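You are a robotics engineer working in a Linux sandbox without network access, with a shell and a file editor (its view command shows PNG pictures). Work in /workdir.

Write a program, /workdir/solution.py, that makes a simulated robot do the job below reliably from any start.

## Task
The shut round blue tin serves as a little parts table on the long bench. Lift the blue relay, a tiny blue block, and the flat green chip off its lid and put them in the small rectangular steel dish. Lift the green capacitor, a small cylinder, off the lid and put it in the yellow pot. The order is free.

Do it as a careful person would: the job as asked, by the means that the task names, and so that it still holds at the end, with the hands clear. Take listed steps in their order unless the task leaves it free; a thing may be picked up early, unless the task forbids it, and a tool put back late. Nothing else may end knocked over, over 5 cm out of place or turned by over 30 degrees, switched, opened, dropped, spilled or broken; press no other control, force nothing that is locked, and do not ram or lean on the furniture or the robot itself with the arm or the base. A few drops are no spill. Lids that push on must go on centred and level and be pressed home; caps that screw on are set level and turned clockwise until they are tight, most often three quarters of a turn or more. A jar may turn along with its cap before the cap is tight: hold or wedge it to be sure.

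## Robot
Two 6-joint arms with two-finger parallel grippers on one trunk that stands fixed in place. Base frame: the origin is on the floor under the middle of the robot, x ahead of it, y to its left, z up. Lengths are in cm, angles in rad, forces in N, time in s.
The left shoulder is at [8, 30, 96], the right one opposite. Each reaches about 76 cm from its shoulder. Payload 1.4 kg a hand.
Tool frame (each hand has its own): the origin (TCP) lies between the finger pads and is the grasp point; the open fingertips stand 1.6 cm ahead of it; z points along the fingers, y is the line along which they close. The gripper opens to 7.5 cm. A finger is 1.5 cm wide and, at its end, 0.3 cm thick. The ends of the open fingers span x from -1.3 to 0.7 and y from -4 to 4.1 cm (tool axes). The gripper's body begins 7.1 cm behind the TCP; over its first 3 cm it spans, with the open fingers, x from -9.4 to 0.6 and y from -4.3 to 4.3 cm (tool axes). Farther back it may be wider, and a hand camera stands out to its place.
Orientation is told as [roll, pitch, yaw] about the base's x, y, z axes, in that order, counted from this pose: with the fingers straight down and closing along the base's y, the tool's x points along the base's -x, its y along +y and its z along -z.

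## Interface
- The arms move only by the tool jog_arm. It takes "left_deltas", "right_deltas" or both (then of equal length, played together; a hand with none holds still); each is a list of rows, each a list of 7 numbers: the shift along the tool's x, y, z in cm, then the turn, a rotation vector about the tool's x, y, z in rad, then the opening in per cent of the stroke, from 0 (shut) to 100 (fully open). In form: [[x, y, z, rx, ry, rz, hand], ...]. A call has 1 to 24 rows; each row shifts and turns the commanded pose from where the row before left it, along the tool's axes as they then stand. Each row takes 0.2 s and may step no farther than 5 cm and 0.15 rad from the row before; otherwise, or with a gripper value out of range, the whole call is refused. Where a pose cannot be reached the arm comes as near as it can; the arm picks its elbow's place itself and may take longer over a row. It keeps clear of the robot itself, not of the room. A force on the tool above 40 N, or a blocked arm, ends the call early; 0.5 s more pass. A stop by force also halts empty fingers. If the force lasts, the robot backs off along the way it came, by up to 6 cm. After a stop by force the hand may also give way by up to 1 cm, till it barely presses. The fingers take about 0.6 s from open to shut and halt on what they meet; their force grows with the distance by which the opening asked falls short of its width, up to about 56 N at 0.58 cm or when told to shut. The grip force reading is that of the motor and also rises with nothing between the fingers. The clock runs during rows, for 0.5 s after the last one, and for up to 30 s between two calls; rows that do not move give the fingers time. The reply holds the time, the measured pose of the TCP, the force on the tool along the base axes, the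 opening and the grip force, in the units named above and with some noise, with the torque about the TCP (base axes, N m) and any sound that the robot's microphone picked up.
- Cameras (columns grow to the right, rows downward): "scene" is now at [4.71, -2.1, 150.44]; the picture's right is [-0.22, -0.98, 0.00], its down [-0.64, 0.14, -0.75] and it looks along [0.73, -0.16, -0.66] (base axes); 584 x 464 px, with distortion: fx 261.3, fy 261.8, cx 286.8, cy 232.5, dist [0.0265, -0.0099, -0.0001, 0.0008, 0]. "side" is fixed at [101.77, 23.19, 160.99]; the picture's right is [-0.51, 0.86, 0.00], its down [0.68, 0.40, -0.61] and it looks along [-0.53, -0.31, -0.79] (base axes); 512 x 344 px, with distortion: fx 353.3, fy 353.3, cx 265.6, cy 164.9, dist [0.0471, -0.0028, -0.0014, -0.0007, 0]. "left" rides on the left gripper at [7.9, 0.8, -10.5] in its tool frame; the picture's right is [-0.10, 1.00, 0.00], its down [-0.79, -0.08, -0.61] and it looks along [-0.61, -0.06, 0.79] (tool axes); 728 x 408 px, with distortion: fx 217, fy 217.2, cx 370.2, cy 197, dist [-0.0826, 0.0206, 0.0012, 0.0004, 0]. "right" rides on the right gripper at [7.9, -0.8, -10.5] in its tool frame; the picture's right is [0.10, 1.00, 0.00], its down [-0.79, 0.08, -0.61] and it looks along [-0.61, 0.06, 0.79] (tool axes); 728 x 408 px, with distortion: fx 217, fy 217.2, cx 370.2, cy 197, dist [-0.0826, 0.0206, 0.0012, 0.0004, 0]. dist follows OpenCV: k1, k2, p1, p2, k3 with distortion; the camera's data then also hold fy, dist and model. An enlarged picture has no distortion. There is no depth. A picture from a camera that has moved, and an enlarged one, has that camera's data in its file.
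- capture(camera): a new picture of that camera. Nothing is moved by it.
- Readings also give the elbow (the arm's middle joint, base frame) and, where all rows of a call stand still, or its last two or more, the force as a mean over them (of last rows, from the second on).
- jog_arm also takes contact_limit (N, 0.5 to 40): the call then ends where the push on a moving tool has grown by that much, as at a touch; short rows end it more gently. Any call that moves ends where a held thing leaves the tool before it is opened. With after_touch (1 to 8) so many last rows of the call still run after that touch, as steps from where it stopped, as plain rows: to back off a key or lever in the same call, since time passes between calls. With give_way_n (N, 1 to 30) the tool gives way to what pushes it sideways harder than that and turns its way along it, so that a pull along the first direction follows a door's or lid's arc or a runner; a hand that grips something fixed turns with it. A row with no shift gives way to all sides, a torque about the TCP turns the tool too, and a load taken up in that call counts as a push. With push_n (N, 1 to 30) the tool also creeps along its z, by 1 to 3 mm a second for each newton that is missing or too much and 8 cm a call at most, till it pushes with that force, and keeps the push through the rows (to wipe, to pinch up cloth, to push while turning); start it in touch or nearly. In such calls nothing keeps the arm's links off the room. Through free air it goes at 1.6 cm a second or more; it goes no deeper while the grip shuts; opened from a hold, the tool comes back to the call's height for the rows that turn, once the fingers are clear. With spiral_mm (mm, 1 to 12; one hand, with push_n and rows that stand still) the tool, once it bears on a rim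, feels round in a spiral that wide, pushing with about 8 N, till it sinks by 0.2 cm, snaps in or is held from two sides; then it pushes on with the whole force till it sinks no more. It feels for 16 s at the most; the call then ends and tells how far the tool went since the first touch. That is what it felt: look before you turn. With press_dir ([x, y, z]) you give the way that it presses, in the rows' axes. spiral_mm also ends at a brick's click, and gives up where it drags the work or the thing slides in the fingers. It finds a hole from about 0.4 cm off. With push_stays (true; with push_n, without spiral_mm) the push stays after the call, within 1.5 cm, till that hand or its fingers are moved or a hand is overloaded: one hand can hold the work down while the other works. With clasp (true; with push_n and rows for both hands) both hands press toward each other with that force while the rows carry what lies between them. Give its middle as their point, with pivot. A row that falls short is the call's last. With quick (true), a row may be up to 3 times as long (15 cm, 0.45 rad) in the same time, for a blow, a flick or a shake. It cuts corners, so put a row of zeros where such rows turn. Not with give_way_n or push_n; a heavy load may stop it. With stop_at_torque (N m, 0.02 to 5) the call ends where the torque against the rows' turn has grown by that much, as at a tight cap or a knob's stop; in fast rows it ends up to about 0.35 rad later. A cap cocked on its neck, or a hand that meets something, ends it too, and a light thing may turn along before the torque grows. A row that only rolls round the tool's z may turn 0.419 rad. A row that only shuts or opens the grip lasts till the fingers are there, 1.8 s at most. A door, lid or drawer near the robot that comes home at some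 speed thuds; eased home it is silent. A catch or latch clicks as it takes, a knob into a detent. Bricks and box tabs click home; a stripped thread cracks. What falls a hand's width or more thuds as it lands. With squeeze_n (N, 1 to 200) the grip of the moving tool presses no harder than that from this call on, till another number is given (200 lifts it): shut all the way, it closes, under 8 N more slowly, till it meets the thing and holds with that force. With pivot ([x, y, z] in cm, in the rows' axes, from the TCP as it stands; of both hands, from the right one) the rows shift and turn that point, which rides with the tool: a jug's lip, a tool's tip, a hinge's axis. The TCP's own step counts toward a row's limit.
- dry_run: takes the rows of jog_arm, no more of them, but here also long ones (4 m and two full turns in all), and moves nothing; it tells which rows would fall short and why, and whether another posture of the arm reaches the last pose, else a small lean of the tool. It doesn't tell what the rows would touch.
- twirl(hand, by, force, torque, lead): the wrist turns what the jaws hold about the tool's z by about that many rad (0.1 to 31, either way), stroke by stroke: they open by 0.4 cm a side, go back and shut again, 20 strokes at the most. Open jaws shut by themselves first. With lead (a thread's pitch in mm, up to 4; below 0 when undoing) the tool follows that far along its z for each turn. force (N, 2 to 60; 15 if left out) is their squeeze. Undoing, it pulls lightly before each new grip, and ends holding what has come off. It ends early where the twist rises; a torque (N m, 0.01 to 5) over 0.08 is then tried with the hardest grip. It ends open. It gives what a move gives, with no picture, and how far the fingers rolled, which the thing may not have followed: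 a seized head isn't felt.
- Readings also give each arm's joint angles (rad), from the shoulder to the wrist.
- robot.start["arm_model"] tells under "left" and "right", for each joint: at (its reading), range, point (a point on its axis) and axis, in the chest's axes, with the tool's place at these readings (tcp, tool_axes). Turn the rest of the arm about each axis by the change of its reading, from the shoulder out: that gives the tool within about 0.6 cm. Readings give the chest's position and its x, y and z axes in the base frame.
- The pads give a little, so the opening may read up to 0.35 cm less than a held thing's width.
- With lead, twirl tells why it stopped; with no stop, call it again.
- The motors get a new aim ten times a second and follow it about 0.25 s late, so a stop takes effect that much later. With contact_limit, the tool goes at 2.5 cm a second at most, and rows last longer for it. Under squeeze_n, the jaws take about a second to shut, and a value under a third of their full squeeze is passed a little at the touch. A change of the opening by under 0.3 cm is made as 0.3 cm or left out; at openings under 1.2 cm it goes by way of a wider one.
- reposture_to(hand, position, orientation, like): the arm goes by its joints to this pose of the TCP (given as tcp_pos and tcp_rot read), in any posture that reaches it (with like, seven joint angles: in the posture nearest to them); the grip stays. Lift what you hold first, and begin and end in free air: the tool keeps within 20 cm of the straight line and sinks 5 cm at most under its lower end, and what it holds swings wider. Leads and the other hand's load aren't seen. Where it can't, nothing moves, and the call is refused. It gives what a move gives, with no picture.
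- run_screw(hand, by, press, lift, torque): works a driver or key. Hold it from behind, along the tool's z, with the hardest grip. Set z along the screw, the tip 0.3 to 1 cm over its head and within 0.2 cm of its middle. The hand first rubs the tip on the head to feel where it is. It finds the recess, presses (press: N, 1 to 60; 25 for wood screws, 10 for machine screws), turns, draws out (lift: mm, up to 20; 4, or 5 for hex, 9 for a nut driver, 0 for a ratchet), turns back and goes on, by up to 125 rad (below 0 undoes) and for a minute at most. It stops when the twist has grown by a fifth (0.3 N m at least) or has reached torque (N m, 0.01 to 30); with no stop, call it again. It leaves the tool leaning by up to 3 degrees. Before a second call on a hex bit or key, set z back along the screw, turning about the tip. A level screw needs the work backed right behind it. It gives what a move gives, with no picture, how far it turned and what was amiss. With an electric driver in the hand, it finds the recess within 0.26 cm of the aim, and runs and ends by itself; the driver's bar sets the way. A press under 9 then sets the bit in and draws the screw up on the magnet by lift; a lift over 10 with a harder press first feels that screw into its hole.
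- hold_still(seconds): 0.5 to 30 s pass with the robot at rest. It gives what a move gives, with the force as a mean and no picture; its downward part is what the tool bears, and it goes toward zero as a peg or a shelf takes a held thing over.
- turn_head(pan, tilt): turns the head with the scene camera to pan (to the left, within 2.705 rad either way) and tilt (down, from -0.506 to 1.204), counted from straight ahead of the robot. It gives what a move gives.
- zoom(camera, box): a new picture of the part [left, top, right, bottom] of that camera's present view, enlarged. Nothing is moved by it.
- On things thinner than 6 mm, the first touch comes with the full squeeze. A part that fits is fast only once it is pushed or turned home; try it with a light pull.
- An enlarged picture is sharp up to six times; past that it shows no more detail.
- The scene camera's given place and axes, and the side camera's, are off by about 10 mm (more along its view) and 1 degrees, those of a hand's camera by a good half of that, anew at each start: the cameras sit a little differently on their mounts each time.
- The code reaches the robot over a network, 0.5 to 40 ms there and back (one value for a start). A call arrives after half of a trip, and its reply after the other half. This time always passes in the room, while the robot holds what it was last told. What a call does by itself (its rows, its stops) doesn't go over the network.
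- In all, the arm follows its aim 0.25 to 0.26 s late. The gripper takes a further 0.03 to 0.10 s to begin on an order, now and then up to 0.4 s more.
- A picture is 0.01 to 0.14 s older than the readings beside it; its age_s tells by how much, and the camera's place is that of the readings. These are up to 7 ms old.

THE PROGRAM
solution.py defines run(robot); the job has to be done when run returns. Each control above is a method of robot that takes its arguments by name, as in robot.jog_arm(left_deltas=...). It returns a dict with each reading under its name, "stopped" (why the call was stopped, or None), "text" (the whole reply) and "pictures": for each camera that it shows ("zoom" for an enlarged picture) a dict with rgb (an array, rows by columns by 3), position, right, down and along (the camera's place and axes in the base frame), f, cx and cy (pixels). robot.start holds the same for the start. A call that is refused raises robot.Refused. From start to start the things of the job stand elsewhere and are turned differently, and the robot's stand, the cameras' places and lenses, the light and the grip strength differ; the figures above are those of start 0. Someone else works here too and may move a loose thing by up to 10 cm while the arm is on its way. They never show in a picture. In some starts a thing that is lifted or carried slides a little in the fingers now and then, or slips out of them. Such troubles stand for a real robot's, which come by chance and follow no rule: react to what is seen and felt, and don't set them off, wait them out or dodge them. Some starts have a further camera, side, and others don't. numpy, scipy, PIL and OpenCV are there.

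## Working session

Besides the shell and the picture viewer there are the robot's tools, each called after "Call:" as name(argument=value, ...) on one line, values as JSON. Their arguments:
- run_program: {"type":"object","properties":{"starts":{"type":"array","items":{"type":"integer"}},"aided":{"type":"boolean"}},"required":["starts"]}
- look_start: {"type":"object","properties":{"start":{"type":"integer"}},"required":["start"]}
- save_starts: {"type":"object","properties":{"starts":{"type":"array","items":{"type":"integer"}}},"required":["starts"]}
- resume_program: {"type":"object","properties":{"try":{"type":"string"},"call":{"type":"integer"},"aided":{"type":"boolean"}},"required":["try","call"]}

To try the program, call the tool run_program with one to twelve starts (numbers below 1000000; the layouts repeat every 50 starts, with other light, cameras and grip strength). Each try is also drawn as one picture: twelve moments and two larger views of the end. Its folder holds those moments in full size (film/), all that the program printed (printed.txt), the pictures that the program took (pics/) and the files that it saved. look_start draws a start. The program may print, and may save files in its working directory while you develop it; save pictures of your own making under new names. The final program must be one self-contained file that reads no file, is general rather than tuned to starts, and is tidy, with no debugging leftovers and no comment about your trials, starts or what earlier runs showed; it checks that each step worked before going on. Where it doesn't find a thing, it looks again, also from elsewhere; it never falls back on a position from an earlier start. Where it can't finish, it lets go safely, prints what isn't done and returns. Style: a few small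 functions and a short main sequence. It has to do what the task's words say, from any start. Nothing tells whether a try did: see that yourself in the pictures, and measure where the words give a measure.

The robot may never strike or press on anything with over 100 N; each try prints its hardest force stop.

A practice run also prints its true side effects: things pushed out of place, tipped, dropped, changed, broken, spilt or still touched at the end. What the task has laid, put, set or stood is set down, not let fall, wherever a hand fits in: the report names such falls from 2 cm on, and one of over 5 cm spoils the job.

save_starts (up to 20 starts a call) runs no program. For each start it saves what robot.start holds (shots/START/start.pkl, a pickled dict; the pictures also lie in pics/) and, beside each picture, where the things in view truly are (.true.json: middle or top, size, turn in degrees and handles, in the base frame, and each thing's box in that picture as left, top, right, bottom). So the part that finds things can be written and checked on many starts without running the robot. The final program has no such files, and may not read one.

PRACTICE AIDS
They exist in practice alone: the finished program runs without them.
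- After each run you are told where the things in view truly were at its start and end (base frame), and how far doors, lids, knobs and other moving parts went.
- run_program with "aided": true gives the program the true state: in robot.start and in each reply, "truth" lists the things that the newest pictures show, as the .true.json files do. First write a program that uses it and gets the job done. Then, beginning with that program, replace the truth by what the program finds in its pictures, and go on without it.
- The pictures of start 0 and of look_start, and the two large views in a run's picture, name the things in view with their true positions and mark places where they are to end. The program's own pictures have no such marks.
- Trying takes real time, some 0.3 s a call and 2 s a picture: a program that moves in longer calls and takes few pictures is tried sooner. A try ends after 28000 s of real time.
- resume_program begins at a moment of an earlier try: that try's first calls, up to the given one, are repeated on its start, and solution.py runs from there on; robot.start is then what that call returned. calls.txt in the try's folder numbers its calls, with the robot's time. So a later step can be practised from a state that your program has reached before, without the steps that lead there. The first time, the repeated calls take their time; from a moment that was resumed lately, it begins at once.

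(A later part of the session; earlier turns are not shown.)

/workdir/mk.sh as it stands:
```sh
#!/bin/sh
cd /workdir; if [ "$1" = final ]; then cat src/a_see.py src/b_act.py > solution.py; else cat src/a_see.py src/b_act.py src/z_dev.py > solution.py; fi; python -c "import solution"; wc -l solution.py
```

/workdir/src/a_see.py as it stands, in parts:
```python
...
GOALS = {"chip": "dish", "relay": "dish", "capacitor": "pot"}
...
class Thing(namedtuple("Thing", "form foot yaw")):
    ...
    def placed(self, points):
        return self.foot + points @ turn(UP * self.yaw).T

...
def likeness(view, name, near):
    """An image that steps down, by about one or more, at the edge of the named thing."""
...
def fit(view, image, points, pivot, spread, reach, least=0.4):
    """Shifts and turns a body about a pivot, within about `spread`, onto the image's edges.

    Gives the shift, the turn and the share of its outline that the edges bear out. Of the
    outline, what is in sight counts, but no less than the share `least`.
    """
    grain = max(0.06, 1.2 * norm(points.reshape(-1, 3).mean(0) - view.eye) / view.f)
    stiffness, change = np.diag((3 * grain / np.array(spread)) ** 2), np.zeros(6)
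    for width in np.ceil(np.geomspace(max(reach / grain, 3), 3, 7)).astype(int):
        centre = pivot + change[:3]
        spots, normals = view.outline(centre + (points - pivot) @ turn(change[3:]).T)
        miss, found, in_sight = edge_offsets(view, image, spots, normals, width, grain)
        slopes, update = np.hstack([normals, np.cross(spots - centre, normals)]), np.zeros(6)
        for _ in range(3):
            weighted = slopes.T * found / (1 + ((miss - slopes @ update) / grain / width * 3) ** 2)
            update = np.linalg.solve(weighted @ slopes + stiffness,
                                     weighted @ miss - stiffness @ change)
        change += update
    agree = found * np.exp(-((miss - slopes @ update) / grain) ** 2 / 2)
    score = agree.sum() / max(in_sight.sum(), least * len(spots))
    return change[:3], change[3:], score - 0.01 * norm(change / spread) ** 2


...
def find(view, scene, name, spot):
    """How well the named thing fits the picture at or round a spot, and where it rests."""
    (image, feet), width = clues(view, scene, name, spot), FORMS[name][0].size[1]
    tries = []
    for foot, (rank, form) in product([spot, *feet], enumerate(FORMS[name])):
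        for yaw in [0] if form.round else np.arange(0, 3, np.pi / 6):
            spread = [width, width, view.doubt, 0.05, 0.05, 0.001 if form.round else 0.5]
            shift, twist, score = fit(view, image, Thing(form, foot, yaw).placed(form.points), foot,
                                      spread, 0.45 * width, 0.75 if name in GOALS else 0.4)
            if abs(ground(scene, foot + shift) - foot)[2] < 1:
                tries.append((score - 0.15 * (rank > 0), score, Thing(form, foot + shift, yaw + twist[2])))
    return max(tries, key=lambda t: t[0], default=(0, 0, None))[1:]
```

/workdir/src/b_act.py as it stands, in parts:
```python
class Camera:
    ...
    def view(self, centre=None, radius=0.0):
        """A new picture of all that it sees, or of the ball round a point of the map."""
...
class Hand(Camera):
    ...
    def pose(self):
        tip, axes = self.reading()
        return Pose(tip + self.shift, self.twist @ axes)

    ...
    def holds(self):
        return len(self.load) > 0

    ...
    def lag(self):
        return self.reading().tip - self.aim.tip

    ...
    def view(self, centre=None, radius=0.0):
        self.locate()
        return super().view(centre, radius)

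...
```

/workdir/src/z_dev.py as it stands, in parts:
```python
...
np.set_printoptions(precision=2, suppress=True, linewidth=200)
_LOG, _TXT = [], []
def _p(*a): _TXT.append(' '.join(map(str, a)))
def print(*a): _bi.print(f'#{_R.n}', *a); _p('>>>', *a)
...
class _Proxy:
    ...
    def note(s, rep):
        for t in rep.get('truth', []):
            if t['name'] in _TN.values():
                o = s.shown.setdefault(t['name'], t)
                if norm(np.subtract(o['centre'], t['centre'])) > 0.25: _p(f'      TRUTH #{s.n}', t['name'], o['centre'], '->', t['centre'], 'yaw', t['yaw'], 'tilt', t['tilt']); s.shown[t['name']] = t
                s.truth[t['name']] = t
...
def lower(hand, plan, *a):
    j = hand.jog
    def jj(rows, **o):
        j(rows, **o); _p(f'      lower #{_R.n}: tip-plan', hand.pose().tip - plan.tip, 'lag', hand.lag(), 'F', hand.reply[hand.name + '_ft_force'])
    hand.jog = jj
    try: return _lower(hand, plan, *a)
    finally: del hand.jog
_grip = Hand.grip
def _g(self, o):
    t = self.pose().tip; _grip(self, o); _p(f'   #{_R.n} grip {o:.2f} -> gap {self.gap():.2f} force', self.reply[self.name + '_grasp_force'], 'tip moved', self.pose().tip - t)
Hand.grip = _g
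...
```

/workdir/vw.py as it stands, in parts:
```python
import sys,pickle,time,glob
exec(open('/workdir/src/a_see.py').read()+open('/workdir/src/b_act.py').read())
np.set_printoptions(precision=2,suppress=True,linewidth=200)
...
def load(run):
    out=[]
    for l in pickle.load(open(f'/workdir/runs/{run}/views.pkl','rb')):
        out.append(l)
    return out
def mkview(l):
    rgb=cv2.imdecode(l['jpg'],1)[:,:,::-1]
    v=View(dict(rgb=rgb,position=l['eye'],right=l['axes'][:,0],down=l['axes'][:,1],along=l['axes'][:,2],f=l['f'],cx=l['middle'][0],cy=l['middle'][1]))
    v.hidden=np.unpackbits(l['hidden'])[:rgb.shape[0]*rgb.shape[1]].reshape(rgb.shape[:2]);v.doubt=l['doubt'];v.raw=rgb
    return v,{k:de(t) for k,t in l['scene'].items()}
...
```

```bash
cd /workdir && cut -c1-170 runs/010_start0/log.txt
```

```text
calibrated left [ 0.85  0.19 -0.49] calls 4
calibrated right [-0.56  0.31  1.29] calls 2
#8 MAP
      seek dish #12:0.68 #13:0.83 foot [65.63 19.57 76.96] dz -0.18 yaw 115 h 1.8
      seek pot #14:0.82 foot [ 65.98 -23.02  76.94] dz -0.20 yaw 0 h 10
      seek chip #15:0.91 foot [53.92  7.99 85.83] dz 0.00 yaw 1 h 0.9
      seek relay #16:0.76 foot [48.04  4.24 85.74] dz -0.09 yaw 2 h 1.95
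      seek capacitor #17:0.78 foot [50.09 -3.59 85.78] dz -0.09 yaw 0 h 2.8
      tin [53.98  1.25 77.14]
 home_in left chip
      plan [53.46  7.98 85.83] head 1 tilt 26 open 4.2 room 1.00 slack 4.9 (0.1s)
   #19 level 0.95 tip [49.27  8.36 92.79] lag [-0.06  0.06  0.38] shift [-1.13  0.35 -0.73] tw [0.57 0.69] gap 4.20
      seek chip #20:0.95 foot [54.03  8.08 85.89] dz 0.07 yaw 0 h 0.9
      seek relay #21:0.79 foot [48.19  4.23 85.71] dz -0.13 yaw 1 h 1.95
      seek capacitor #22:0.90 foot [49.86 -3.46 86.08] dz 0.22 yaw 0 h 2.8
      plan [53.66  8.08 85.89] head 0 tilt 30 open 4.2 room 1.00 slack 5.4 (0.0s)
   #24 level 0.90 tip [53.25  7.58 88.87] lag [-0.1  -0.34  0.69] shift [-1.44  0.2  -0.84] tw [0.46 0.66] gap 4.20
      seek chip #25:0.95 foot [53.94  8.09 85.92] dz 0.10 yaw 0 h 0.9
      seek relay #26:0.88 foot [48.12  4.18 85.76] dz -0.08 yaw 1 h 1.95
      seek capacitor #27:0.62 #28:0.65 #29:0.58 #30:0.62 #31:0.76 foot [49.75 -3.37 86.19] dz 0.33 yaw -0 h 2.8
      plan [53.57  8.08 85.92] head 0 tilt 30 open 4.2 room 1.00 slack 5.2 (0.0s)
   #32 grip 4.20 -> gap 4.20 force 0.1 tip moved [-0.01  0.02 -0.07]
      lower #33: tip-plan [0.08 0.1  1.91] lag [-0.03 -0.22  0.85] F [-2.9, 1.5, 1.0]
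      lower #34: tip-plan [0.1  0.05 0.73] lag [ 0.07 -0.18  0.87] F [1.3, -1.3, 1.5]
      lower #35: tip-plan [0.09 0.02 0.25] lag [ 0.16 -0.15  0.92] F [1.0, -0.5, 1.2]
      lower #36: tip-plan [ 0.09 -0.03  0.21] lag [ 0.24 -0.18  1.38] F [3.2, -2.1, 6.0]
      lower #37: tip-plan [ 0.07 -0.01  0.24] lag [ 0.22 -0.16  0.53] F [-3.2, 0.9, 0.1]
   #38 level 0.88 tip [53.64  8.19 86.1 ] lag [ 0.22 -0.16  0.53] shift [-1.43  0.31 -0.89] tw [0.34 0.29] gap 4.20
      seek chip #39:0.91 foot [54.1   8.07 85.7 ] dz -0.12 yaw 0 h 0.9
   #40 grip 0.00 -> gap 2.15 force 14.6 tip moved [-0.12  0.05 -0.  ]
 home_in left dish
      plan [65.94 18.06 77.9 ] head 10 tilt 46 open 3.0 room 0.97 slack 4.9 (0.1s)
      TRUTH #41 memory chip [55.0, 7.8, 87.3] -> [63.8, 16.8, 94.6] yaw -170.0 tilt 16
   #42 level 0.67 tip [62.6  17.11 93.41] lag [-0.39 -0.23  0.25] shift [-1.43  0.12 -0.87] tw [0.38 0.39] gap 2.15
      seek dish #43:0.98 foot [66.13 19.91 76.93] dz -0.21 yaw 114 h 1.8
      plan [66.42 18.4  77.93] head 10 tilt 50 open 3.0 room 1.04 slack 6.1 (0.1s)
      TRUTH #44 memory chip [63.8, 16.8, 94.6] -> [67.7, 17.9, 86.8] yaw -170.0 tilt 21
   #45 level 0.52 tip [66.53 18.12 85.64] lag [ 0.11 -0.28  0.91] shift [-1.43  0.12 -0.87] tw [0.38 0.39] gap 2.15
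      seek dish #46:0.98 foot [66.16 19.83 77.05] dz -0.09 yaw 114 h 1.8
      plan [66.46 18.31 78.05] head 10 tilt 50 open 3.0 room 1.04 slack 6.0 (0.1s)
      TRUTH #47 memory chip [67.7, 17.9, 86.8] -> [67.6, 18.0, 85.7] yaw -170.0 tilt 21
      lower #47: tip-plan [-0.03 -0.09  6.45] lag [ 0.08 -0.37  0.97] F [1.0, -0.4, 1.9]
      TRUTH #48 memory chip [67.6, 18.0, 85.7] -> [67.7, 18.0, 84.6] yaw -170.0 tilt 21
      lower #48: tip-plan [ 0.01 -0.01  5.35] lag [ 0.1  -0.39  1.07] F [-0.2, -0.3, 2.0]
      TRUTH #49 memory chip [67.7, 18.0, 84.6] -> [67.6, 18.1, 83.2] yaw -170.0 tilt 20
      lower #49: tip-plan [-0.03  0.02  3.95] lag [ 0.07 -0.37  0.87] F [-3.4, 1.3, 1.3]
      TRUTH #50 memory chip [67.6, 18.1, 83.2] -> [67.8, 18.0, 82.1] yaw -170.0 tilt 21
      lower #50: tip-plan [ 0.1  -0.02  2.9 ] lag [ 0.17 -0.39  1.02] F [5.1, -1.6, 0.5]
      TRUTH #51 memory chip [67.8, 18.0, 82.1] -> [67.6, 18.1, 81.0] yaw -170.0 tilt 21
      lower #51: tip-plan [-0.02  0.01  1.69] lag [ 0.15 -0.38  1.01] F [0.6, -1.3, 1.9]
      TRUTH #52 memory chip [67.6, 18.1, 81.0] -> [67.6, 18.1, 79.6] yaw -170.0 tilt 20
      lower #52: tip-plan [-0.04  0.04  0.38] lag [ 0.11 -0.35  0.9 ] F [2.3, -1.1, 1.1]
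      TRUTH #53 memory chip [67.6, 18.1, 79.6] -> [67.7, 18.1, 79.3] yaw -170.0 tilt 20
      lower #53: tip-plan [ 0.06 -0.02  0.01] lag [ 0.18 -0.37  1.03] F [-2.4, 0.9, 1.8]
      lower #54: tip-plan [ 0.26 -0.04 -0.  ] lag [ 0.44 -0.41  1.52] F [0.1, -1.5, 2.9]
      lower #55: tip-plan [ 0.29 -0.06  0.09] lag [ 0.47 -0.43  0.59] F [-2.8, 1.0, -0.1]
      TRUTH #56 memory chip [67.7, 18.1, 79.3] -> [68.2, 18.0, 78.7] yaw -172.0 tilt 0
   #56 grip 2.95 -> gap 2.93 force 0.1 tip moved [-0.13  0.06 -0.14]
#58 MAP
      seek dish #62:0.85 foot [65.77 19.58 76.88] dz -0.27 yaw 115 h 1.8
      seek pot #63:0.83 foot [ 66.11 -23.07  76.76] dz -0.38 yaw 0 h 10
      seek chip #64:0.80 foot [66.76 18.24 77.13] dz -0.01 yaw 5 h 0.9 MOVED 1.0
      seek relay #65:0.80 foot [48.07  4.24 85.73] dz -0.11 yaw 1 h 1.95
      seek capacitor #66:0.74 foot [50.08 -3.62 85.77] dz -0.09 yaw 0 h 2.8
      tin [53.98  1.25 77.14]
 home_in left relay
      plan [47.53  4.23 85.73] head 1 tilt 22 open 3.5 room 1.00 slack 5.0 (0.0s)
   #68 level 0.97 tip [44.82  4.54 93.45] lag [-0.01  0.09  0.32] shift [-1.12  0.41 -0.89] tw [0.52 0.25] gap 3.53
      seek relay #69:0.92 foot [48.14  4.33 85.7 ] dz -0.14 yaw 2 h 1.95
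      seek capacitor #70:0.93 foot [49.94 -3.5  85.92] dz 0.05 yaw 0 h 2.8
      plan [47.61  4.32 85.7 ] head 2 tilt 22 open 3.5 room 1.00 slack 5.0 (0.0s)
   #72 level 0.95 tip [47.46  3.85 89.83] lag [-0.01 -0.26  0.71] shift [-1.26  0.21 -0.92] tw [0.43 0.29] gap 3.53
      seek relay #73:0.87 foot [48.12  4.32 85.74] dz -0.10 yaw 2 h 1.95
      seek capacitor #74:0.94 foot [49.91 -3.5  85.96] dz 0.10 yaw -0 h 2.8
      plan [47.58  4.3  85.74] head 2 tilt 22 open 3.5 room 1.00 slack 5.0 (0.0s)
   #75 grip 3.55 -> gap 3.53 force 0.1 tip moved [-0.01  0.   -0.02]
      lower #76: tip-plan [-0.08  0.09  2.51] lag [-0.11 -0.17  0.33] F [1.7, -1.5, 1.3]
      lower #77: tip-plan [ 0.02 -0.07  1.63] lag [-0.09 -0.24  0.65] F [0.6, -0.4, 1.7]
      lower #78: tip-plan [ 0.05 -0.02  0.48] lag [-0.04 -0.26  0.7 ] F [-0.3, -0.4, 2.0]
      lower #79: tip-plan [ 0.02 -0.    0.24] lag [-0.02 -0.26  0.96] F [4.6, -3.1, 4.1]
      lower #80: tip-plan [ 0.03 -0.01  0.2 ] lag [ 0.01 -0.28  1.42] F [3.4, -3.0, 6.4]
      lower #81: tip-plan [0.01 0.01 0.26] lag [-0.   -0.26  0.56] F [-1.9, 1.2, 0.6]
   #82 level 0.88 tip [47.48  4.37 86.1 ] lag [-0.   -0.26  0.56] shift [-1.37  0.27 -0.82] tw [0.44 0.26] gap 3.53
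      seek relay #83:0.80 foot [48.17  4.31 85.81] dz -0.03 yaw 2 h 1.95
   #84 grip 0.00 -> gap 1.58 force 8.3 tip moved [-0.09  0.   -0.  ]
 home_in left dish
      plan [64.53 21.47 77.71] head 20 tilt 46 open 2.4 room 0.63 slack 6.2 (0.1s)
      TRUTH #85 relay [48.7, 4.0, 87.8] -> [62.2, 19.6, 95.0] yaw -160.0 tilt 26
   #86 level 0.54 tip [61.34 20.17 93.31] lag [-0.37 -0.27  0.17] shift [-1.37  0.27 -0.82] tw [0.44 0.26] gap 1.58
      seek dish #87:0.98 foot [66.26 20.18 76.97] dz -0.17 yaw 114 h 1.8
      seek chip #88:0.96 foot [67.26 18.85 77.22] dz 0.07 yaw 5 h 0.9
      plan [65.11 22.06 77.84] head 30 tilt 50 open 2.4 room 0.70 slack 5.4 (0.1s)
      TRUTH #89 relay [62.2, 19.6, 95.0] -> [65.9, 21.1, 87.2] yaw -151.0 tilt 31
   #90 level 0.17 tip [65.01 21.72 85.54] lag [-0.1  -0.34  0.9 ] shift [-1.37  0.27 -0.82] tw [0.44 0.26] gap 1.58
      seek dish #91:0.98 foot [66.25 20.11 77.04] dz -0.10 yaw 115 h 1.8
      seek chip #92:0.97 foot [67.28 18.8  77.3 ] dz 0.15 yaw 5 h 0.9
      plan [65.1  21.99 77.91] head 30 tilt 50 open 2.4 room 0.69 slack 5.4 (0.1s)
      TRUTH #93 relay [65.9, 21.1, 87.2] -> [66.1, 21.3, 86.0] yaw -150.0 tilt 31
      lower #93: tip-plan [ 0.1  -0.04  6.44] lag [ 0.   -0.38  0.91] F [5.9, -2.9, 2.0]
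      TRUTH #94 relay [66.1, 21.3, 86.0] -> [66.0, 21.4, 84.9] yaw -150.0 tilt 31
      lower #94: tip-plan [ 0.08 -0.02  5.25] lag [ 0.08 -0.4   0.92] F [-1.2, 0.2, 1.8]
      TRUTH #95 relay [66.0, 21.4, 84.9] -> [65.9, 21.4, 83.6] yaw -150.0 tilt 31
      lower #95: tip-plan [-0.    0.02  3.98] lag [ 0.08 -0.38  0.85] F [0.1, -0.8, 1.7]
      TRUTH #96 relay [65.9, 21.4, 83.6] -> [65.9, 21.4, 82.4] yaw -150.0 tilt 31
      lower #96: tip-plan [-0.04  0.02  2.78] lag [ 0.04 -0.36  0.85] F [-2.5, 1.6, 2.0]
      TRUTH #97 relay [65.9, 21.4, 82.4] -> [65.9, 21.4, 81.2] yaw -150.0 tilt 31
      lower #97: tip-plan [-0.05  0.02  1.53] lag [-0.   -0.34  0.8 ] F [0.0, -0.8, 1.0]
      TRUTH #98 relay [65.9, 21.4, 81.2] -> [66.0, 21.4, 80.0] yaw -150.0 tilt 31
      lower #98: tip-plan [ 0.07 -0.01  0.39] lag [ 0.06 -0.34  0.87] F [-3.3, -0.4, 2.0]
      lower #99: tip-plan [ 0.12 -0.03  0.16] lag [ 0.18 -0.37  1.13] F [-0.4, 0.2, 1.5]
      TRUTH #100 relay [66.0, 21.4, 80.0] -> [66.3, 21.4, 79.8] yaw -150.0 tilt 32
      lower #100: tip-plan [ 0.37 -0.04  0.13] lag [ 0.55 -0.42  1.6 ] F [2.2, -0.7, 3.2]
      lower #101: tip-plan [ 0.36 -0.1   0.18] lag [ 0.54 -0.48  0.55] F [-2.7, -0.2, 0.3]
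      TRUTH #102 relay [66.3, 21.4, 79.8] -> [66.5, 21.4, 79.3] yaw -152.0 tilt 0
   #102 grip 2.38 -> gap 2.38 force 0.1 tip moved [-0.3   0.12 -0.2 ]
      TRUTH #103 relay [66.5, 21.4, 79.3] -> [65.9, 21.8, 79.3] yaw -153.0 tilt 0
#104 MAP
      seek dish #108:0.84 foot [65.84 19.59 76.87] dz -0.28 yaw 115 h 1.8
      seek pot #109:0.87 foot [ 66.2  -23.11  76.64] dz -0.51 yaw 0 h 10
      seek chip #110:0.86 foot [66.81 18.23 77.13] dz -0.01 yaw 5 h 0.9
      seek relay #111:0.74 foot [64.26 21.83 77.82] dz 0.67 yaw 28 h 1.95 MOVED 0.9
      seek capacitor #112:0.77 foot [50.08 -3.61 85.78] dz -0.09 yaw 0 h 2.8
      tin [53.98  1.25 77.15]
 home_in right capacitor
      plan [49.63 -3.53 85.78] head -10 tilt 26 open 3.5 room 1.00 slack 5.0 (0.1s)
   #114 level 0.95 tip [45.92 -3.62 92.21] lag [-0.02  0.03  0.38] shift [-0.74 -0.65 -1.32] tw [0.68 1.87] gap 3.50
      seek capacitor #115:0.91 foot [50.27 -3.71 85.93] dz 0.06 yaw 0 h 2.8
      plan [49.82 -3.71 85.93] head 0 tilt 26 open 3.5 room 1.00 slack 4.9 (0.1s)
   #117 level 0.94 tip [49.28 -3.44 90.79] lag [-0.2 -0.1  0.6] shift [-1.08 -0.27 -1.35] tw [1.13 2.03] gap 3.50
      seek capacitor #118:0.93 foot [50.16 -3.75 85.95] dz 0.08 yaw 0 h 2.8
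      plan [49.7  -3.75 85.95] head 0 tilt 26 open 3.5 room 1.00 slack 4.8 (0.1s)
   #119 grip 3.50 -> gap 3.50 force 0.1 tip moved [0.   0.   0.01]
      lower #120: tip-plan [0.14 0.34 3.86] lag [-0.06  0.24  0.82] F [-0.9, -1.2, 1.7]
      lower #121: tip-plan [-0.02 -0.06  1.96] lag [-0.08  0.18  0.11] F [6.8, 6.3, 2.6]
      lower #122: tip-plan [ 0.04 -0.04  0.85] lag [-0.03  0.14  0.2 ] F [1.9, 1.2, 1.4]
      lower #123: tip-plan [ 0.02 -0.04  0.36] lag [-0.02  0.11  0.36] F [4.3, 3.5, 1.8]
      lower #124: tip-plan [ 0.04 -0.06  0.14] lag [0.02 0.04 0.64] F [6.6, 6.4, 4.0]
      lower #125: tip-plan [ 0.02 -0.03  0.04] lag [0.04 0.01 1.04] F [3.5, 2.2, 4.9]
      lower #126: tip-plan [-0.01  0.01  0.02] lag [0.04 0.03 1.52] F [1.4, 0.9, 6.4]
      lower #127: tip-plan [-0.13 -0.05  0.09] lag [-0.09 -0.03  0.57] F [-7.7, -4.1, -1.5]
   #128 level 0.93 tip [49.67 -3.91 85.98] lag [-0.09 -0.03  0.57] shift [-0.97 -0.39 -1.41] tw [1.03 1.76] gap 3.50
      seek capacitor #129:0.78 foot [50.26 -3.76 85.82] dz -0.05 yaw 0 h 2.8
   #130 grip 0.00 -> gap 1.48 force 15.3 tip moved [0.17 0.16 0.04]
 home_in right pot
      plan [ 65.99 -23.12  85.84] head 0 tilt 42 open 2.3 room 0.99 slack 4.3 (0.2s)
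      TRUTH #131 bulged capacitor [50.9, -3.9, 88.2] -> [63.3, -22.9, 95.7] yaw 178.0 tilt 18
   #132 level 0.54 tip [ 62.6  -23.21  93.51] lag [-0.38 -0.1   0.36] shift [-0.97 -0.39 -1.41] tw [1.03 1.76] gap 1.48
      seek pot #133:0.95 foot [ 66.61 -24.19  77.11] dz -0.04 yaw -0 h 10 MOVED 1.3
      plan [ 66.4  -24.2   86.31] head 0 tilt 42 open 2.3 room 0.99 slack 4.0 (0.2s)
      TRUTH #134 bulged capacitor [63.3, -22.9, 95.7] -> [67.0, -23.8, 93.8] yaw 178.0 tilt 18
   #135 level 0.00 tip [ 66.35 -24.16  91.69] lag [-0.05  0.04  0.47] shift [-0.97 -0.39 -1.41] tw [1.03 1.76] gap 1.48
      seek pot #136:0.95 foot [ 66.55 -24.33  77.12] dz -0.03 yaw -0 h 10
      plan [ 66.34 -24.34  86.32] head 0 tilt 42 open 2.3 room 0.99 slack 4.0 (0.1s)
      TRUTH #137 bulged capacitor [67.0, -23.8, 93.8] -> [67.0, -23.9, 92.9] yaw 178.0 tilt 18
      lower #137: tip-plan [-0.    0.02  4.39] lag [-0.06  0.06  0.69] F [0.4, 1.3, 2.0]
      TRUTH #138 bulged capacitor [67.0, -23.9, 92.9] -> [67.0, -23.9, 91.5] yaw 178.0 tilt 18
      lower #138: tip-plan [-0.01  0.01  2.99] lag [-0.07  0.06  0.49] F [3.4, 0.2, 0.8]
      TRUTH #139 bulged capacitor [67.0, -23.9, 91.5] -> [67.0, -24.0, 90.2] yaw 178.0 tilt 18
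      lower #139: tip-plan [-0.02 -0.11  1.74] lag [-0.09 -0.05  0.44] F [-7.8, -0.1, -0.4]
      TRUTH #140 bulged capacitor [67.0, -24.0, 90.2] -> [67.2, -24.0, 89.3] yaw 178.0 tilt 18
      lower #140: tip-plan [0.16 0.   0.83] lag [ 0.07 -0.05  0.74] F [-1.8, -0.1, 2.1]
      TRUTH #141 bulged capacitor [67.2, -24.0, 89.3] -> [67.0, -24.0, 88.4] yaw 178.0 tilt 18
      lower #141: tip-plan [-0.01 -0.   -0.06] lag [ 0.07 -0.05  0.48] F [1.8, 0.5, 1.1]
      TRUTH #142 bulged capacitor [67.0, -24.0, 88.4] -> [65.6, -23.6, 79.8] yaw -115.0 tilt 0
      TRUTH #142 yellow pot [67.0, -23.4, 83.0] -> [67.5, -23.5, 83.0] yaw -101.0 tilt 0
   #142 grip 2.28 -> gap 2.28 force 0.1 tip moved [-0.01  0.02 -0.16]
#143 MAP
      seek dish #147:0.88 foot [66.   19.62 76.7 ] dz -0.45 yaw 115 h 1.8
      seek pot #148:0.83 foot [ 66.5  -23.14  76.92] dz -0.23 yaw 0 h 10 MOVED 1.2
      seek chip #149:0.86 foot [66.83 18.23 77.12] dz -0.03 yaw 5 h 0.9
      seek relay #150:0.77 foot [64.34 21.84 77.75] dz 0.60 yaw 27 h 1.95
      seek capacitor #151:0.00 NOT FOUND
      tin [53.98  1.25 77.15]
>>> All three parts are in place.
>>> cpu 16 s
```

View /workdir/runs/010_start0/film.png

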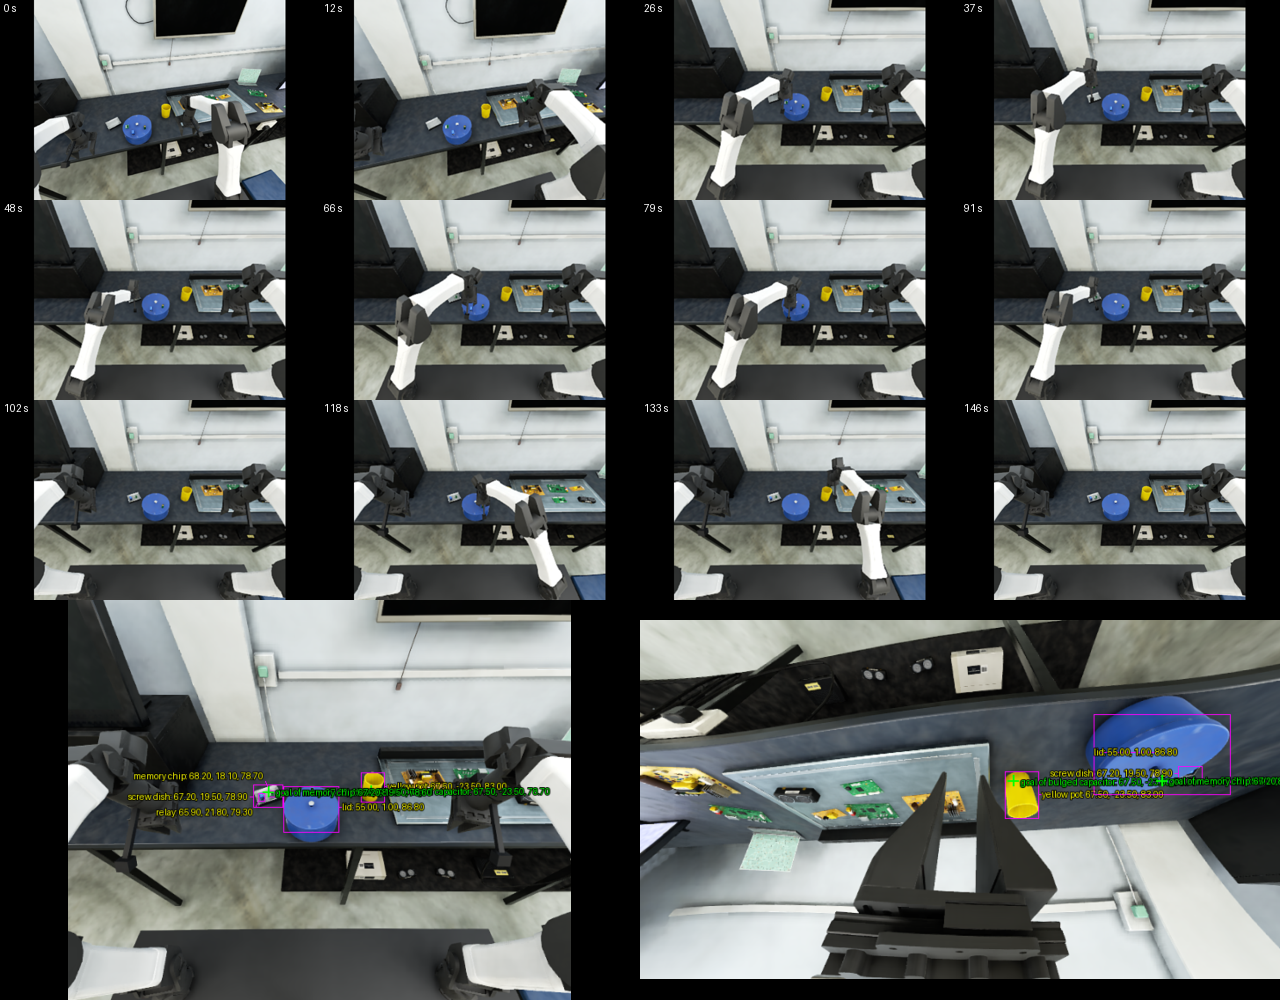

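```bash
cd /workdir && python vw.py 010_start0 12 13 14 111 17 129 && sed -i 's/^            _p(f.      TRUTH/XX/' src/z_dev.py && python - <<'E'
s=open('src/z_dev.py').read()
s=s.replace("if norm(np.subtract(o['centre'], t['centre'])) > 0.25:","if norm(np.subtract(o['centre'], t['centre'])) > 0.25 and not (_H and _H[0].holds() and t['name'] not in ('biscuit tin', 'screw dish', 'yellow pot') and norm(np.subtract(t['centre'], _H[0].pose().tip)) < 4.5):")
s=s.replace("_LOG, _TXT = [], []","_LOG, _TXT, _H = [], [], []")
s=s.replace("    t = self.pose().tip; _grip(self, o);","    _H[:] = [self]; t = self.pose().tip; _grip(self, o);")
s=s.replace("""j(rows, **o); _p(f'      lower #{_R.n}: tip-plan', hand.pose().tip - plan.tip, 'lag', hand.lag(), 'F', hand.reply[hand.name + '_ft_force'])""",
"""j(rows, **o); rec.append((hand.pose().tip - plan.tip, hand.lag()[2], hand.reply[hand.name + '_ft_force'][2]))""")
s=s.replace("    j = hand.jog\n","    j = hand.jog; rec = []\n")
s=s.replace("    finally: del hand.jog","""    finally:
        del hand.jog
        if rec: _p(f'      lower #{_R.n}:', ' '.join(f'{d[2]:.2f}/{l:.2f}' for d, l, f in rec), 'end', rec[-1][0], 'Fmax %.1f' % max(f for d, l, f in rec))""")
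open('src/z_dev.py','w').write(s)
E
./mk.sh; grep -v -E "lower|TRUTH.*9[0-9]\.[0-9]\] yaw" runs/010_start11/log.txt | cut -c1-150 | head -70
```

```text
790 solution.py
calibrated left [-0.49  0.34  0.55] calls 2
calibrated right [-0.69  0.55  1.69] calls 2
#6 MAP
      seek dish #10:0.69 #11:0.95 foot [53.93 12.65 80.33] dz -0.10 yaw 159 h 1.8
      seek pot #12:0.84 foot [ 67.39 -20.66  80.41] dz -0.02 yaw 0 h 10
      seek chip #13:0.90 foot [55.49  2.8  89.18] dz 0.07 yaw 1 h 0.9
      seek relay #14:0.82 foot [49.52 -1.01 89.01] dz -0.09 yaw 2 h 1.95
      seek capacitor #15:0.84 foot [51.63 -8.89 89.08] dz -0.06 yaw 0 h 2.8
      tin [55.8  -4.04 80.43]
 home_in left chip
      plan [55.28  2.8  89.18] head 1 tilt 38 open 4.2 room 1.00 slack 4.5 (0.0s)
   #17 level 0.88 tip [52.37  2.09 99.87] lag [-0.07  0.04  0.28] shift [ 0.15 -0.72  3.16] tw [-1.99 -2.71] gap 4.19
      seek chip #18:0.94 foot [55.57  2.89 89.13] dz 0.02 yaw 2 h 0.9
      seek relay #19:0.71 foot [49.83 -1.14 89.02] dz -0.10 yaw 3 h 1.95
      seek capacitor #20:0.86 foot [51.93 -8.84 89.39] dz 0.23 yaw -0 h 2.8
      plan [55.36  2.88 89.13] head 2 tilt 38 open 4.2 room 1.00 slack 4.3 (0.0s)
   #22 level 0.86 tip [54.93  2.44 93.41] lag [-0.11 -0.35  0.77] shift [-0.17 -0.81  3.05] tw [-1.68 -2.99] gap 4.19
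      seek chip #23:0.94 foot [55.46  2.86 89.13] dz 0.03 yaw 2 h 0.9
      seek relay #24:0.84 foot [49.75 -1.25 89.01] dz -0.11 yaw 3 h 1.95
      seek capacitor #25:0.91 foot [51.73 -8.72 89.54] dz 0.39 yaw 0 h 2.8
      plan [55.26  2.85 89.13] head 2 tilt 38 open 4.2 room 1.00 slack 4.1 (0.0s)
   #26 grip 4.20 -> gap 4.19 force 0.2 tip moved [-0.02  0.03 -0.13]
   #33 level 0.76 tip [55.87  3.   89.24] lag [ 0.33 -0.29  0.55] shift [ 0.25 -0.54  2.92] tw [-2.11 -3.23] gap 4.19
      seek chip #34:0.90 foot [55.9   2.94 88.89] dz -0.21 yaw 2 h 0.9
   #35 grip 0.00 -> gap 2.14 force 13.2 tip moved [-0.11 -0.03 -0.02]
 home_in left dish
      plan [55.95 11.87 81.23] head -20 tilt 30 open 2.9 room 1.03 slack 7.1 (0.3s)
   #37 level 0.89 tip [53.01 12.63 96.15] lag [ 0.23 -0.28 -0.56] shift [-0.1  -0.52  3.2 ] tw [-1.56 -4.51] gap 2.14
      seek dish #38:0.99 foot [53.57 12.77 80.21] dz -0.22 yaw 161 h 1.8
      plan [51.46 13.52 81.2 ] head -20 tilt 26 open 2.9 room 1.01 slack 9.3 (0.3s)
      TRUTH #39 memory chip [52.9, 12.6, 94.0] -> [51.5, 13.3, 83.8] yaw 158.0 tilt 12
   #40 level 0.80 tip [51.44 13.49 86.29] lag [ 0.11 -0.24  0.56] shift [-0.22 -0.31  3.42] tw [-1.06 -5.24] gap 2.14
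      seek dish #41:0.98 foot [53.55 13.02 80.53] dz 0.10 yaw 160 h 1.8
      plan [51.43 13.77 81.52] head -20 tilt 26 open 2.9 room 1.01 slack 8.9 (0.3s)
      TRUTH #42 memory chip [51.5, 13.3, 83.8] -> [51.4, 13.7, 82.5] yaw 157.0 tilt 13
      TRUTH #43 memory chip [51.4, 13.7, 82.5] -> [51.7, 13.7, 81.5] yaw 158.0 tilt 13
      TRUTH #44 memory chip [51.7, 13.7, 81.5] -> [51.6, 13.7, 80.3] yaw 158.0 tilt 13
      TRUTH #45 memory chip [51.6, 13.7, 80.3] -> [51.7, 13.7, 79.2] yaw 158.0 tilt 13
      TRUTH #47 memory chip [51.7, 13.7, 79.2] -> [51.9, 13.6, 79.0] yaw 158.0 tilt 12
      TRUTH #49 memory chip [51.9, 13.6, 79.0] -> [51.9, 13.6, 78.7] yaw 158.0 tilt 0
   #49 grip 2.94 -> gap 2.91 force 0.0 tip moved [-0.08  0.01 -0.03]
#50 MAP
      seek dish #54:0.95 foot [54.05 12.63 80.33] dz -0.10 yaw 159 h 1.8
      seek pot #55:0.84 foot [ 67.42 -20.68  80.4 ] dz -0.03 yaw 0 h 10
      seek chip #56:0.89 foot [52.62 13.46 80.47] dz 0.04 yaw 159 h 0.9 MOVED 1.6
      seek relay #57:0.85 foot [49.56 -1.01 88.97] dz -0.13 yaw 2 h 1.95
      seek capacitor #58:0.87 foot [51.63 -8.88 89.1 ] dz -0.05 yaw 0 h 2.8
      tin [55.8  -4.05 80.43]
 home_in left relay
      plan [49.36 -1.01 88.97] head 2 tilt 38 open 3.5 room 1.00 slack 5.3 (0.0s)
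   #60 level 0.90 tip [46.57 -1.81 96.23] lag [-0.13  0.19  0.27] shift [ 0.12 -1.17  2.94] tw [-2.48 -2.64] gap 3.52
      seek relay #61:0.86 foot [49.94 -1.12 89.01] dz -0.12 yaw 4 h 1.95
      seek capacitor #62:0.90 foot [51.91 -8.88 89.33] dz 0.17 yaw 0 h 2.8
      plan [49.65 -1.14 89.01] head 4 tilt 34 open 3.5 room 1.00 slack 4.6 (0.0s)
   #64 level 0.90 tip [49.43 -1.48 93.33] lag [-0.04 -0.27  0.87] shift [-0.06 -1.24  2.95] tw [-2.35 -2.7 ] gap 3.52
      seek relay #65:0.86 foot [49.88 -1.14 89.07] dz -0.06 yaw 5 h 1.95
      seek capacitor #66:0.72 foot [51.75 -8.83 89.45] dz 0.30 yaw -0 h 2.8
      plan [49.59 -1.17 89.07] head 5 tilt 34 open 3.5 room 1.00 slack 4.4 (0.0s)
   #67 grip 3.55 -> gap 3.52 force 0.0 tip moved [-0.01  0.   -0.01]
   #74 level 0.90 tip [49.58 -1.12 89.37] lag [-0.23 -0.39  0.57] shift [-0.03 -1.12  2.87] tw [-2.15 -2.98] gap 3.52
      seek relay #75:0.71 foot [49.87 -1.18 89.08] dz -0.05 yaw 3 h 1.95
   #76 grip 0.00 -> gap 1.58 force 7.7 tip moved [ 0.09  0.03 -0.02]
 home_in left dish
      plan [55.85 11.88 80.95] head -10 tilt 34 open 2.4 room 0.99 slack 9.0 (0.3s)
   #78 level 0.88 tip [52.51 12.89 96.21] lag [-0.16  0.03 -0.63] shift [-0.25 -0.66  3.27] tw [-1.31 -4.18] gap 1.58
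      seek dish #79:0.99 foot [53.63 12.74 80.23] dz -0.21 yaw 160 h 1.8
      seek chip #80:0.84 foot [52.14 13.47 80.42] dz -0.01 yaw 161 h 0.9
      plan [55.45 12.05 80.84] head -10 tilt 34 open 2.4 room 1.01 slack 8.7 (0.3s)
      TRUTH #81 relay [52.1, 13.0, 94.7] -> [54.8, 12.2, 84.7] yaw 168.0 tilt 4
   #82 level 0.78 tip [55.33 12.17 86.23] lag [-0.14 -0.13  0.7 ] shift [-0.23 -0.42  3.28] tw [-1.23 -4.81] gap 1.58
```

View /workdir/v/a.png

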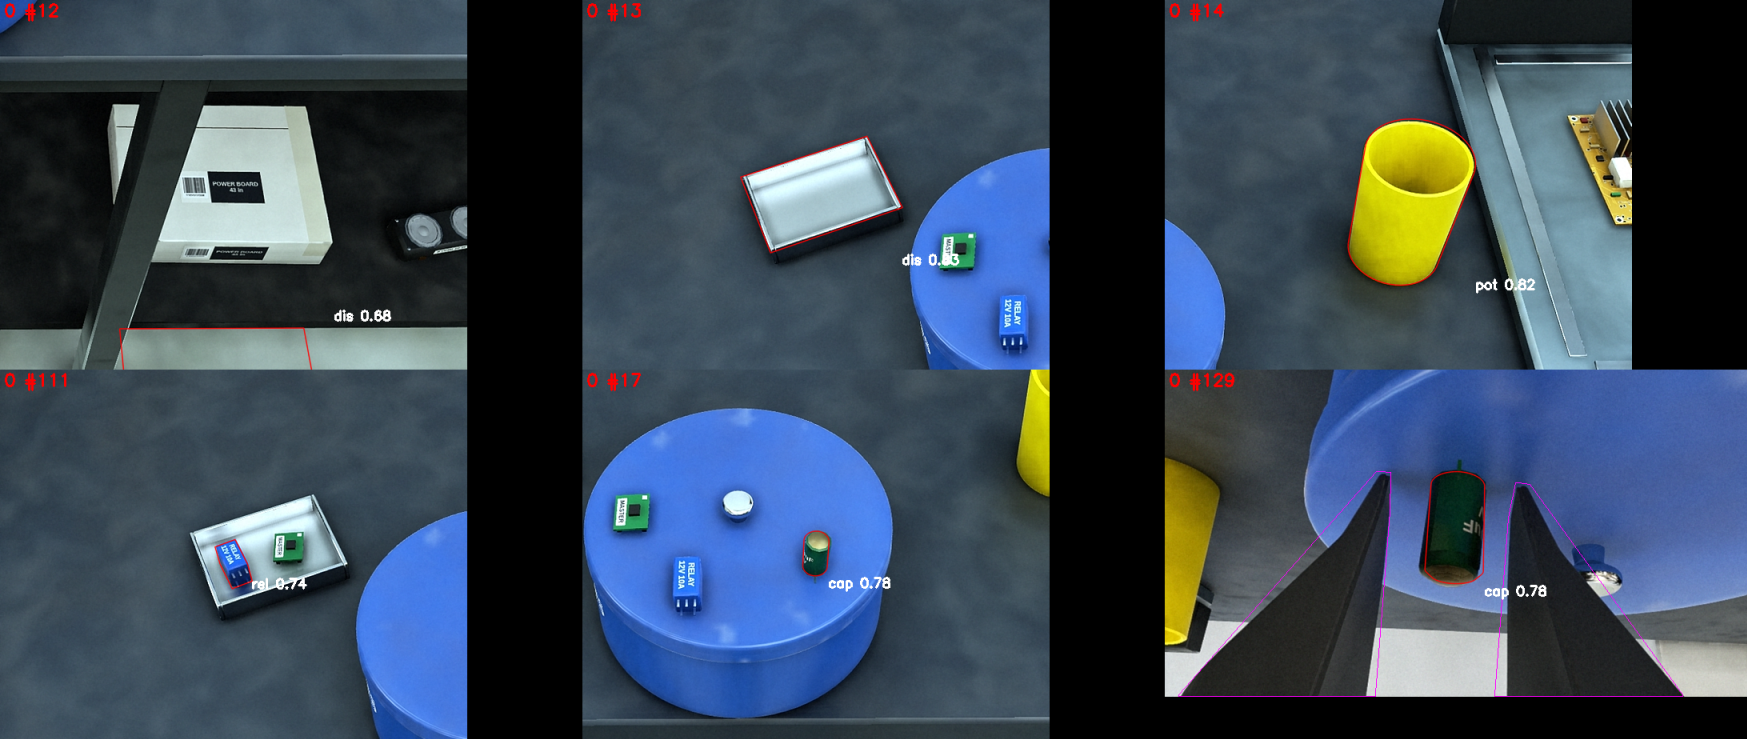

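```bash
cd /workdir && python - <<'E'
s=open('src/a_see.py').read()
s=s.replace("""    grain = max(0.06, 1.2 * norm(points.reshape(-1, 3).mean(0) - view.eye) / view.f)
""","""    cloud = points.reshape(-1, 3)
    grain = max(0.06 if np.ptp(cloud[:, 0]) < 5 else 0.13, 1.2 * norm(cloud.mean(0) - view.eye) / view.f)
""")
s=s.replace("0.75 if name in GOALS else 0.4","0.5 if name == \"pot\" else 0.75")
open('src/a_see.py','w').write(s)
E
cat > t10.py <<'E'
exec(open('vw.py').read().split("if __name__")[0])
from multiprocessing import Pool
names=sys.argv[1].split(',');runs=sys.argv[2:]
LL={r:load(r) for r in runs}
def job(a):
    run,i=a; l=LL[run][i]; v,sc=mkview(l); out=[]
    for name,(s0,t0) in l['fits'].items():
        if name not in names: continue
        if name=='tin':
            tin=sc['tin'];sh,tw,s=fit(v,likeness(v,'tin',tin.foot),tin.placed(tin.form.points),v.eye+13*v.axes[:,2],[1.5,1.5,1.5,.06,.06,.001],4);out.append(f"{l['n']}:{s0:.2f}>{s:.2f}({norm(sh):.2f})")
        else:
            s,t=find(v,sc,name,l['spot']); d=norm(t.foot-t0[1]) if t and t0 else -1
            out.append(f"{l['n']}{name[0]}:{s0:.2f}>{s:.2f}({d:.1f})")
    return out
with Pool(2) as P:
    for r in runs: print(r,' '.join(sum(P.map(job,[(r,i) for i in range(len(LL[r]))]),[])))
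E
python t10.py dish,pot 010_start0 010_start11; python t10.py tin 010_start0 010_start11; ./mk.sh
```

```text
010_start0 12d:0.68>0.61(12.9) 13d:0.83>0.91(0.1) 14p:0.82>0.92(0.1) 43d:0.98>0.99(0.0) 46d:0.98>0.99(0.0) 62d:0.85>0.92(0.1) 63p:0.83>0.93(0.1) 87d:0.98>0.99(0.0) 91d:0.98>0.99(0.0) 108d:0.84>0.92(0.1) 109p:0.87>0.95(0.1) 133p:0.95>0.97(0.0) 136p:0.95>0.98(0.1) 147d:0.88>0.94(0.1) 148p:0.83>0.92(0.1)
010_start11 10d:0.69>0.59(12.5) 11d:0.95>0.99(0.1) 12p:0.84>0.94(0.0) 38d:0.99>0.90(0.1) 41d:0.98>0.98(0.0) 54d:0.95>0.99(0.1) 55p:0.84>0.94(0.0) 79d:0.99>0.89(0.1) 83d:0.98>0.99(0.0) 87d:0.97>0.97(0.0) 102d:0.97>0.99(0.1) 103p:0.86>0.95(0.0) 126p:0.82>0.75(0.3) 129p:0.98>0.99(0.0) 140d:0.97>0.99(0.1) 141p:0.86>0.95(0.0)
010_start0 19:0.95>0.96(0.07) 24:0.90>0.90(0.01) 38:0.88>0.89(0.01) 42:0.67>0.67(0.03) 45:0.52>0.53(0.13) 68:0.97>0.97(0.01) 72:0.95>0.95(0.01) 82:0.88>0.88(0.00) 86:0.54>0.54(0.22) 90:0.17>0.00(0.00) 114:0.95>0.96(0.06) 117:0.94>0.94(0.02) 128:0.93>0.94(0.02) 132:0.54>0.54(0.71) 135:0.00>0.00(0.00)
010_start11 17:0.88>0.95(0.14) 22:0.86>0.87(0.03) 33:0.76>0.78(0.10) 37:0.89>0.89(0.08) 40:0.80>0.82(0.30) 60:0.90>0.92(0.12) 64:0.90>0.90(0.02) 74:0.90>0.91(0.01) 78:0.88>0.89(0.05) 82:0.78>0.80(0.03) 86:0.69>0.69(0.02) 108:0.89>0.95(0.25) 111:0.88>0.89(0.01) 121:0.91>0.93(0.01) 125:0.71>0.73(0.08) 128:0.58>0.58(0.16)
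791 solution.py
```

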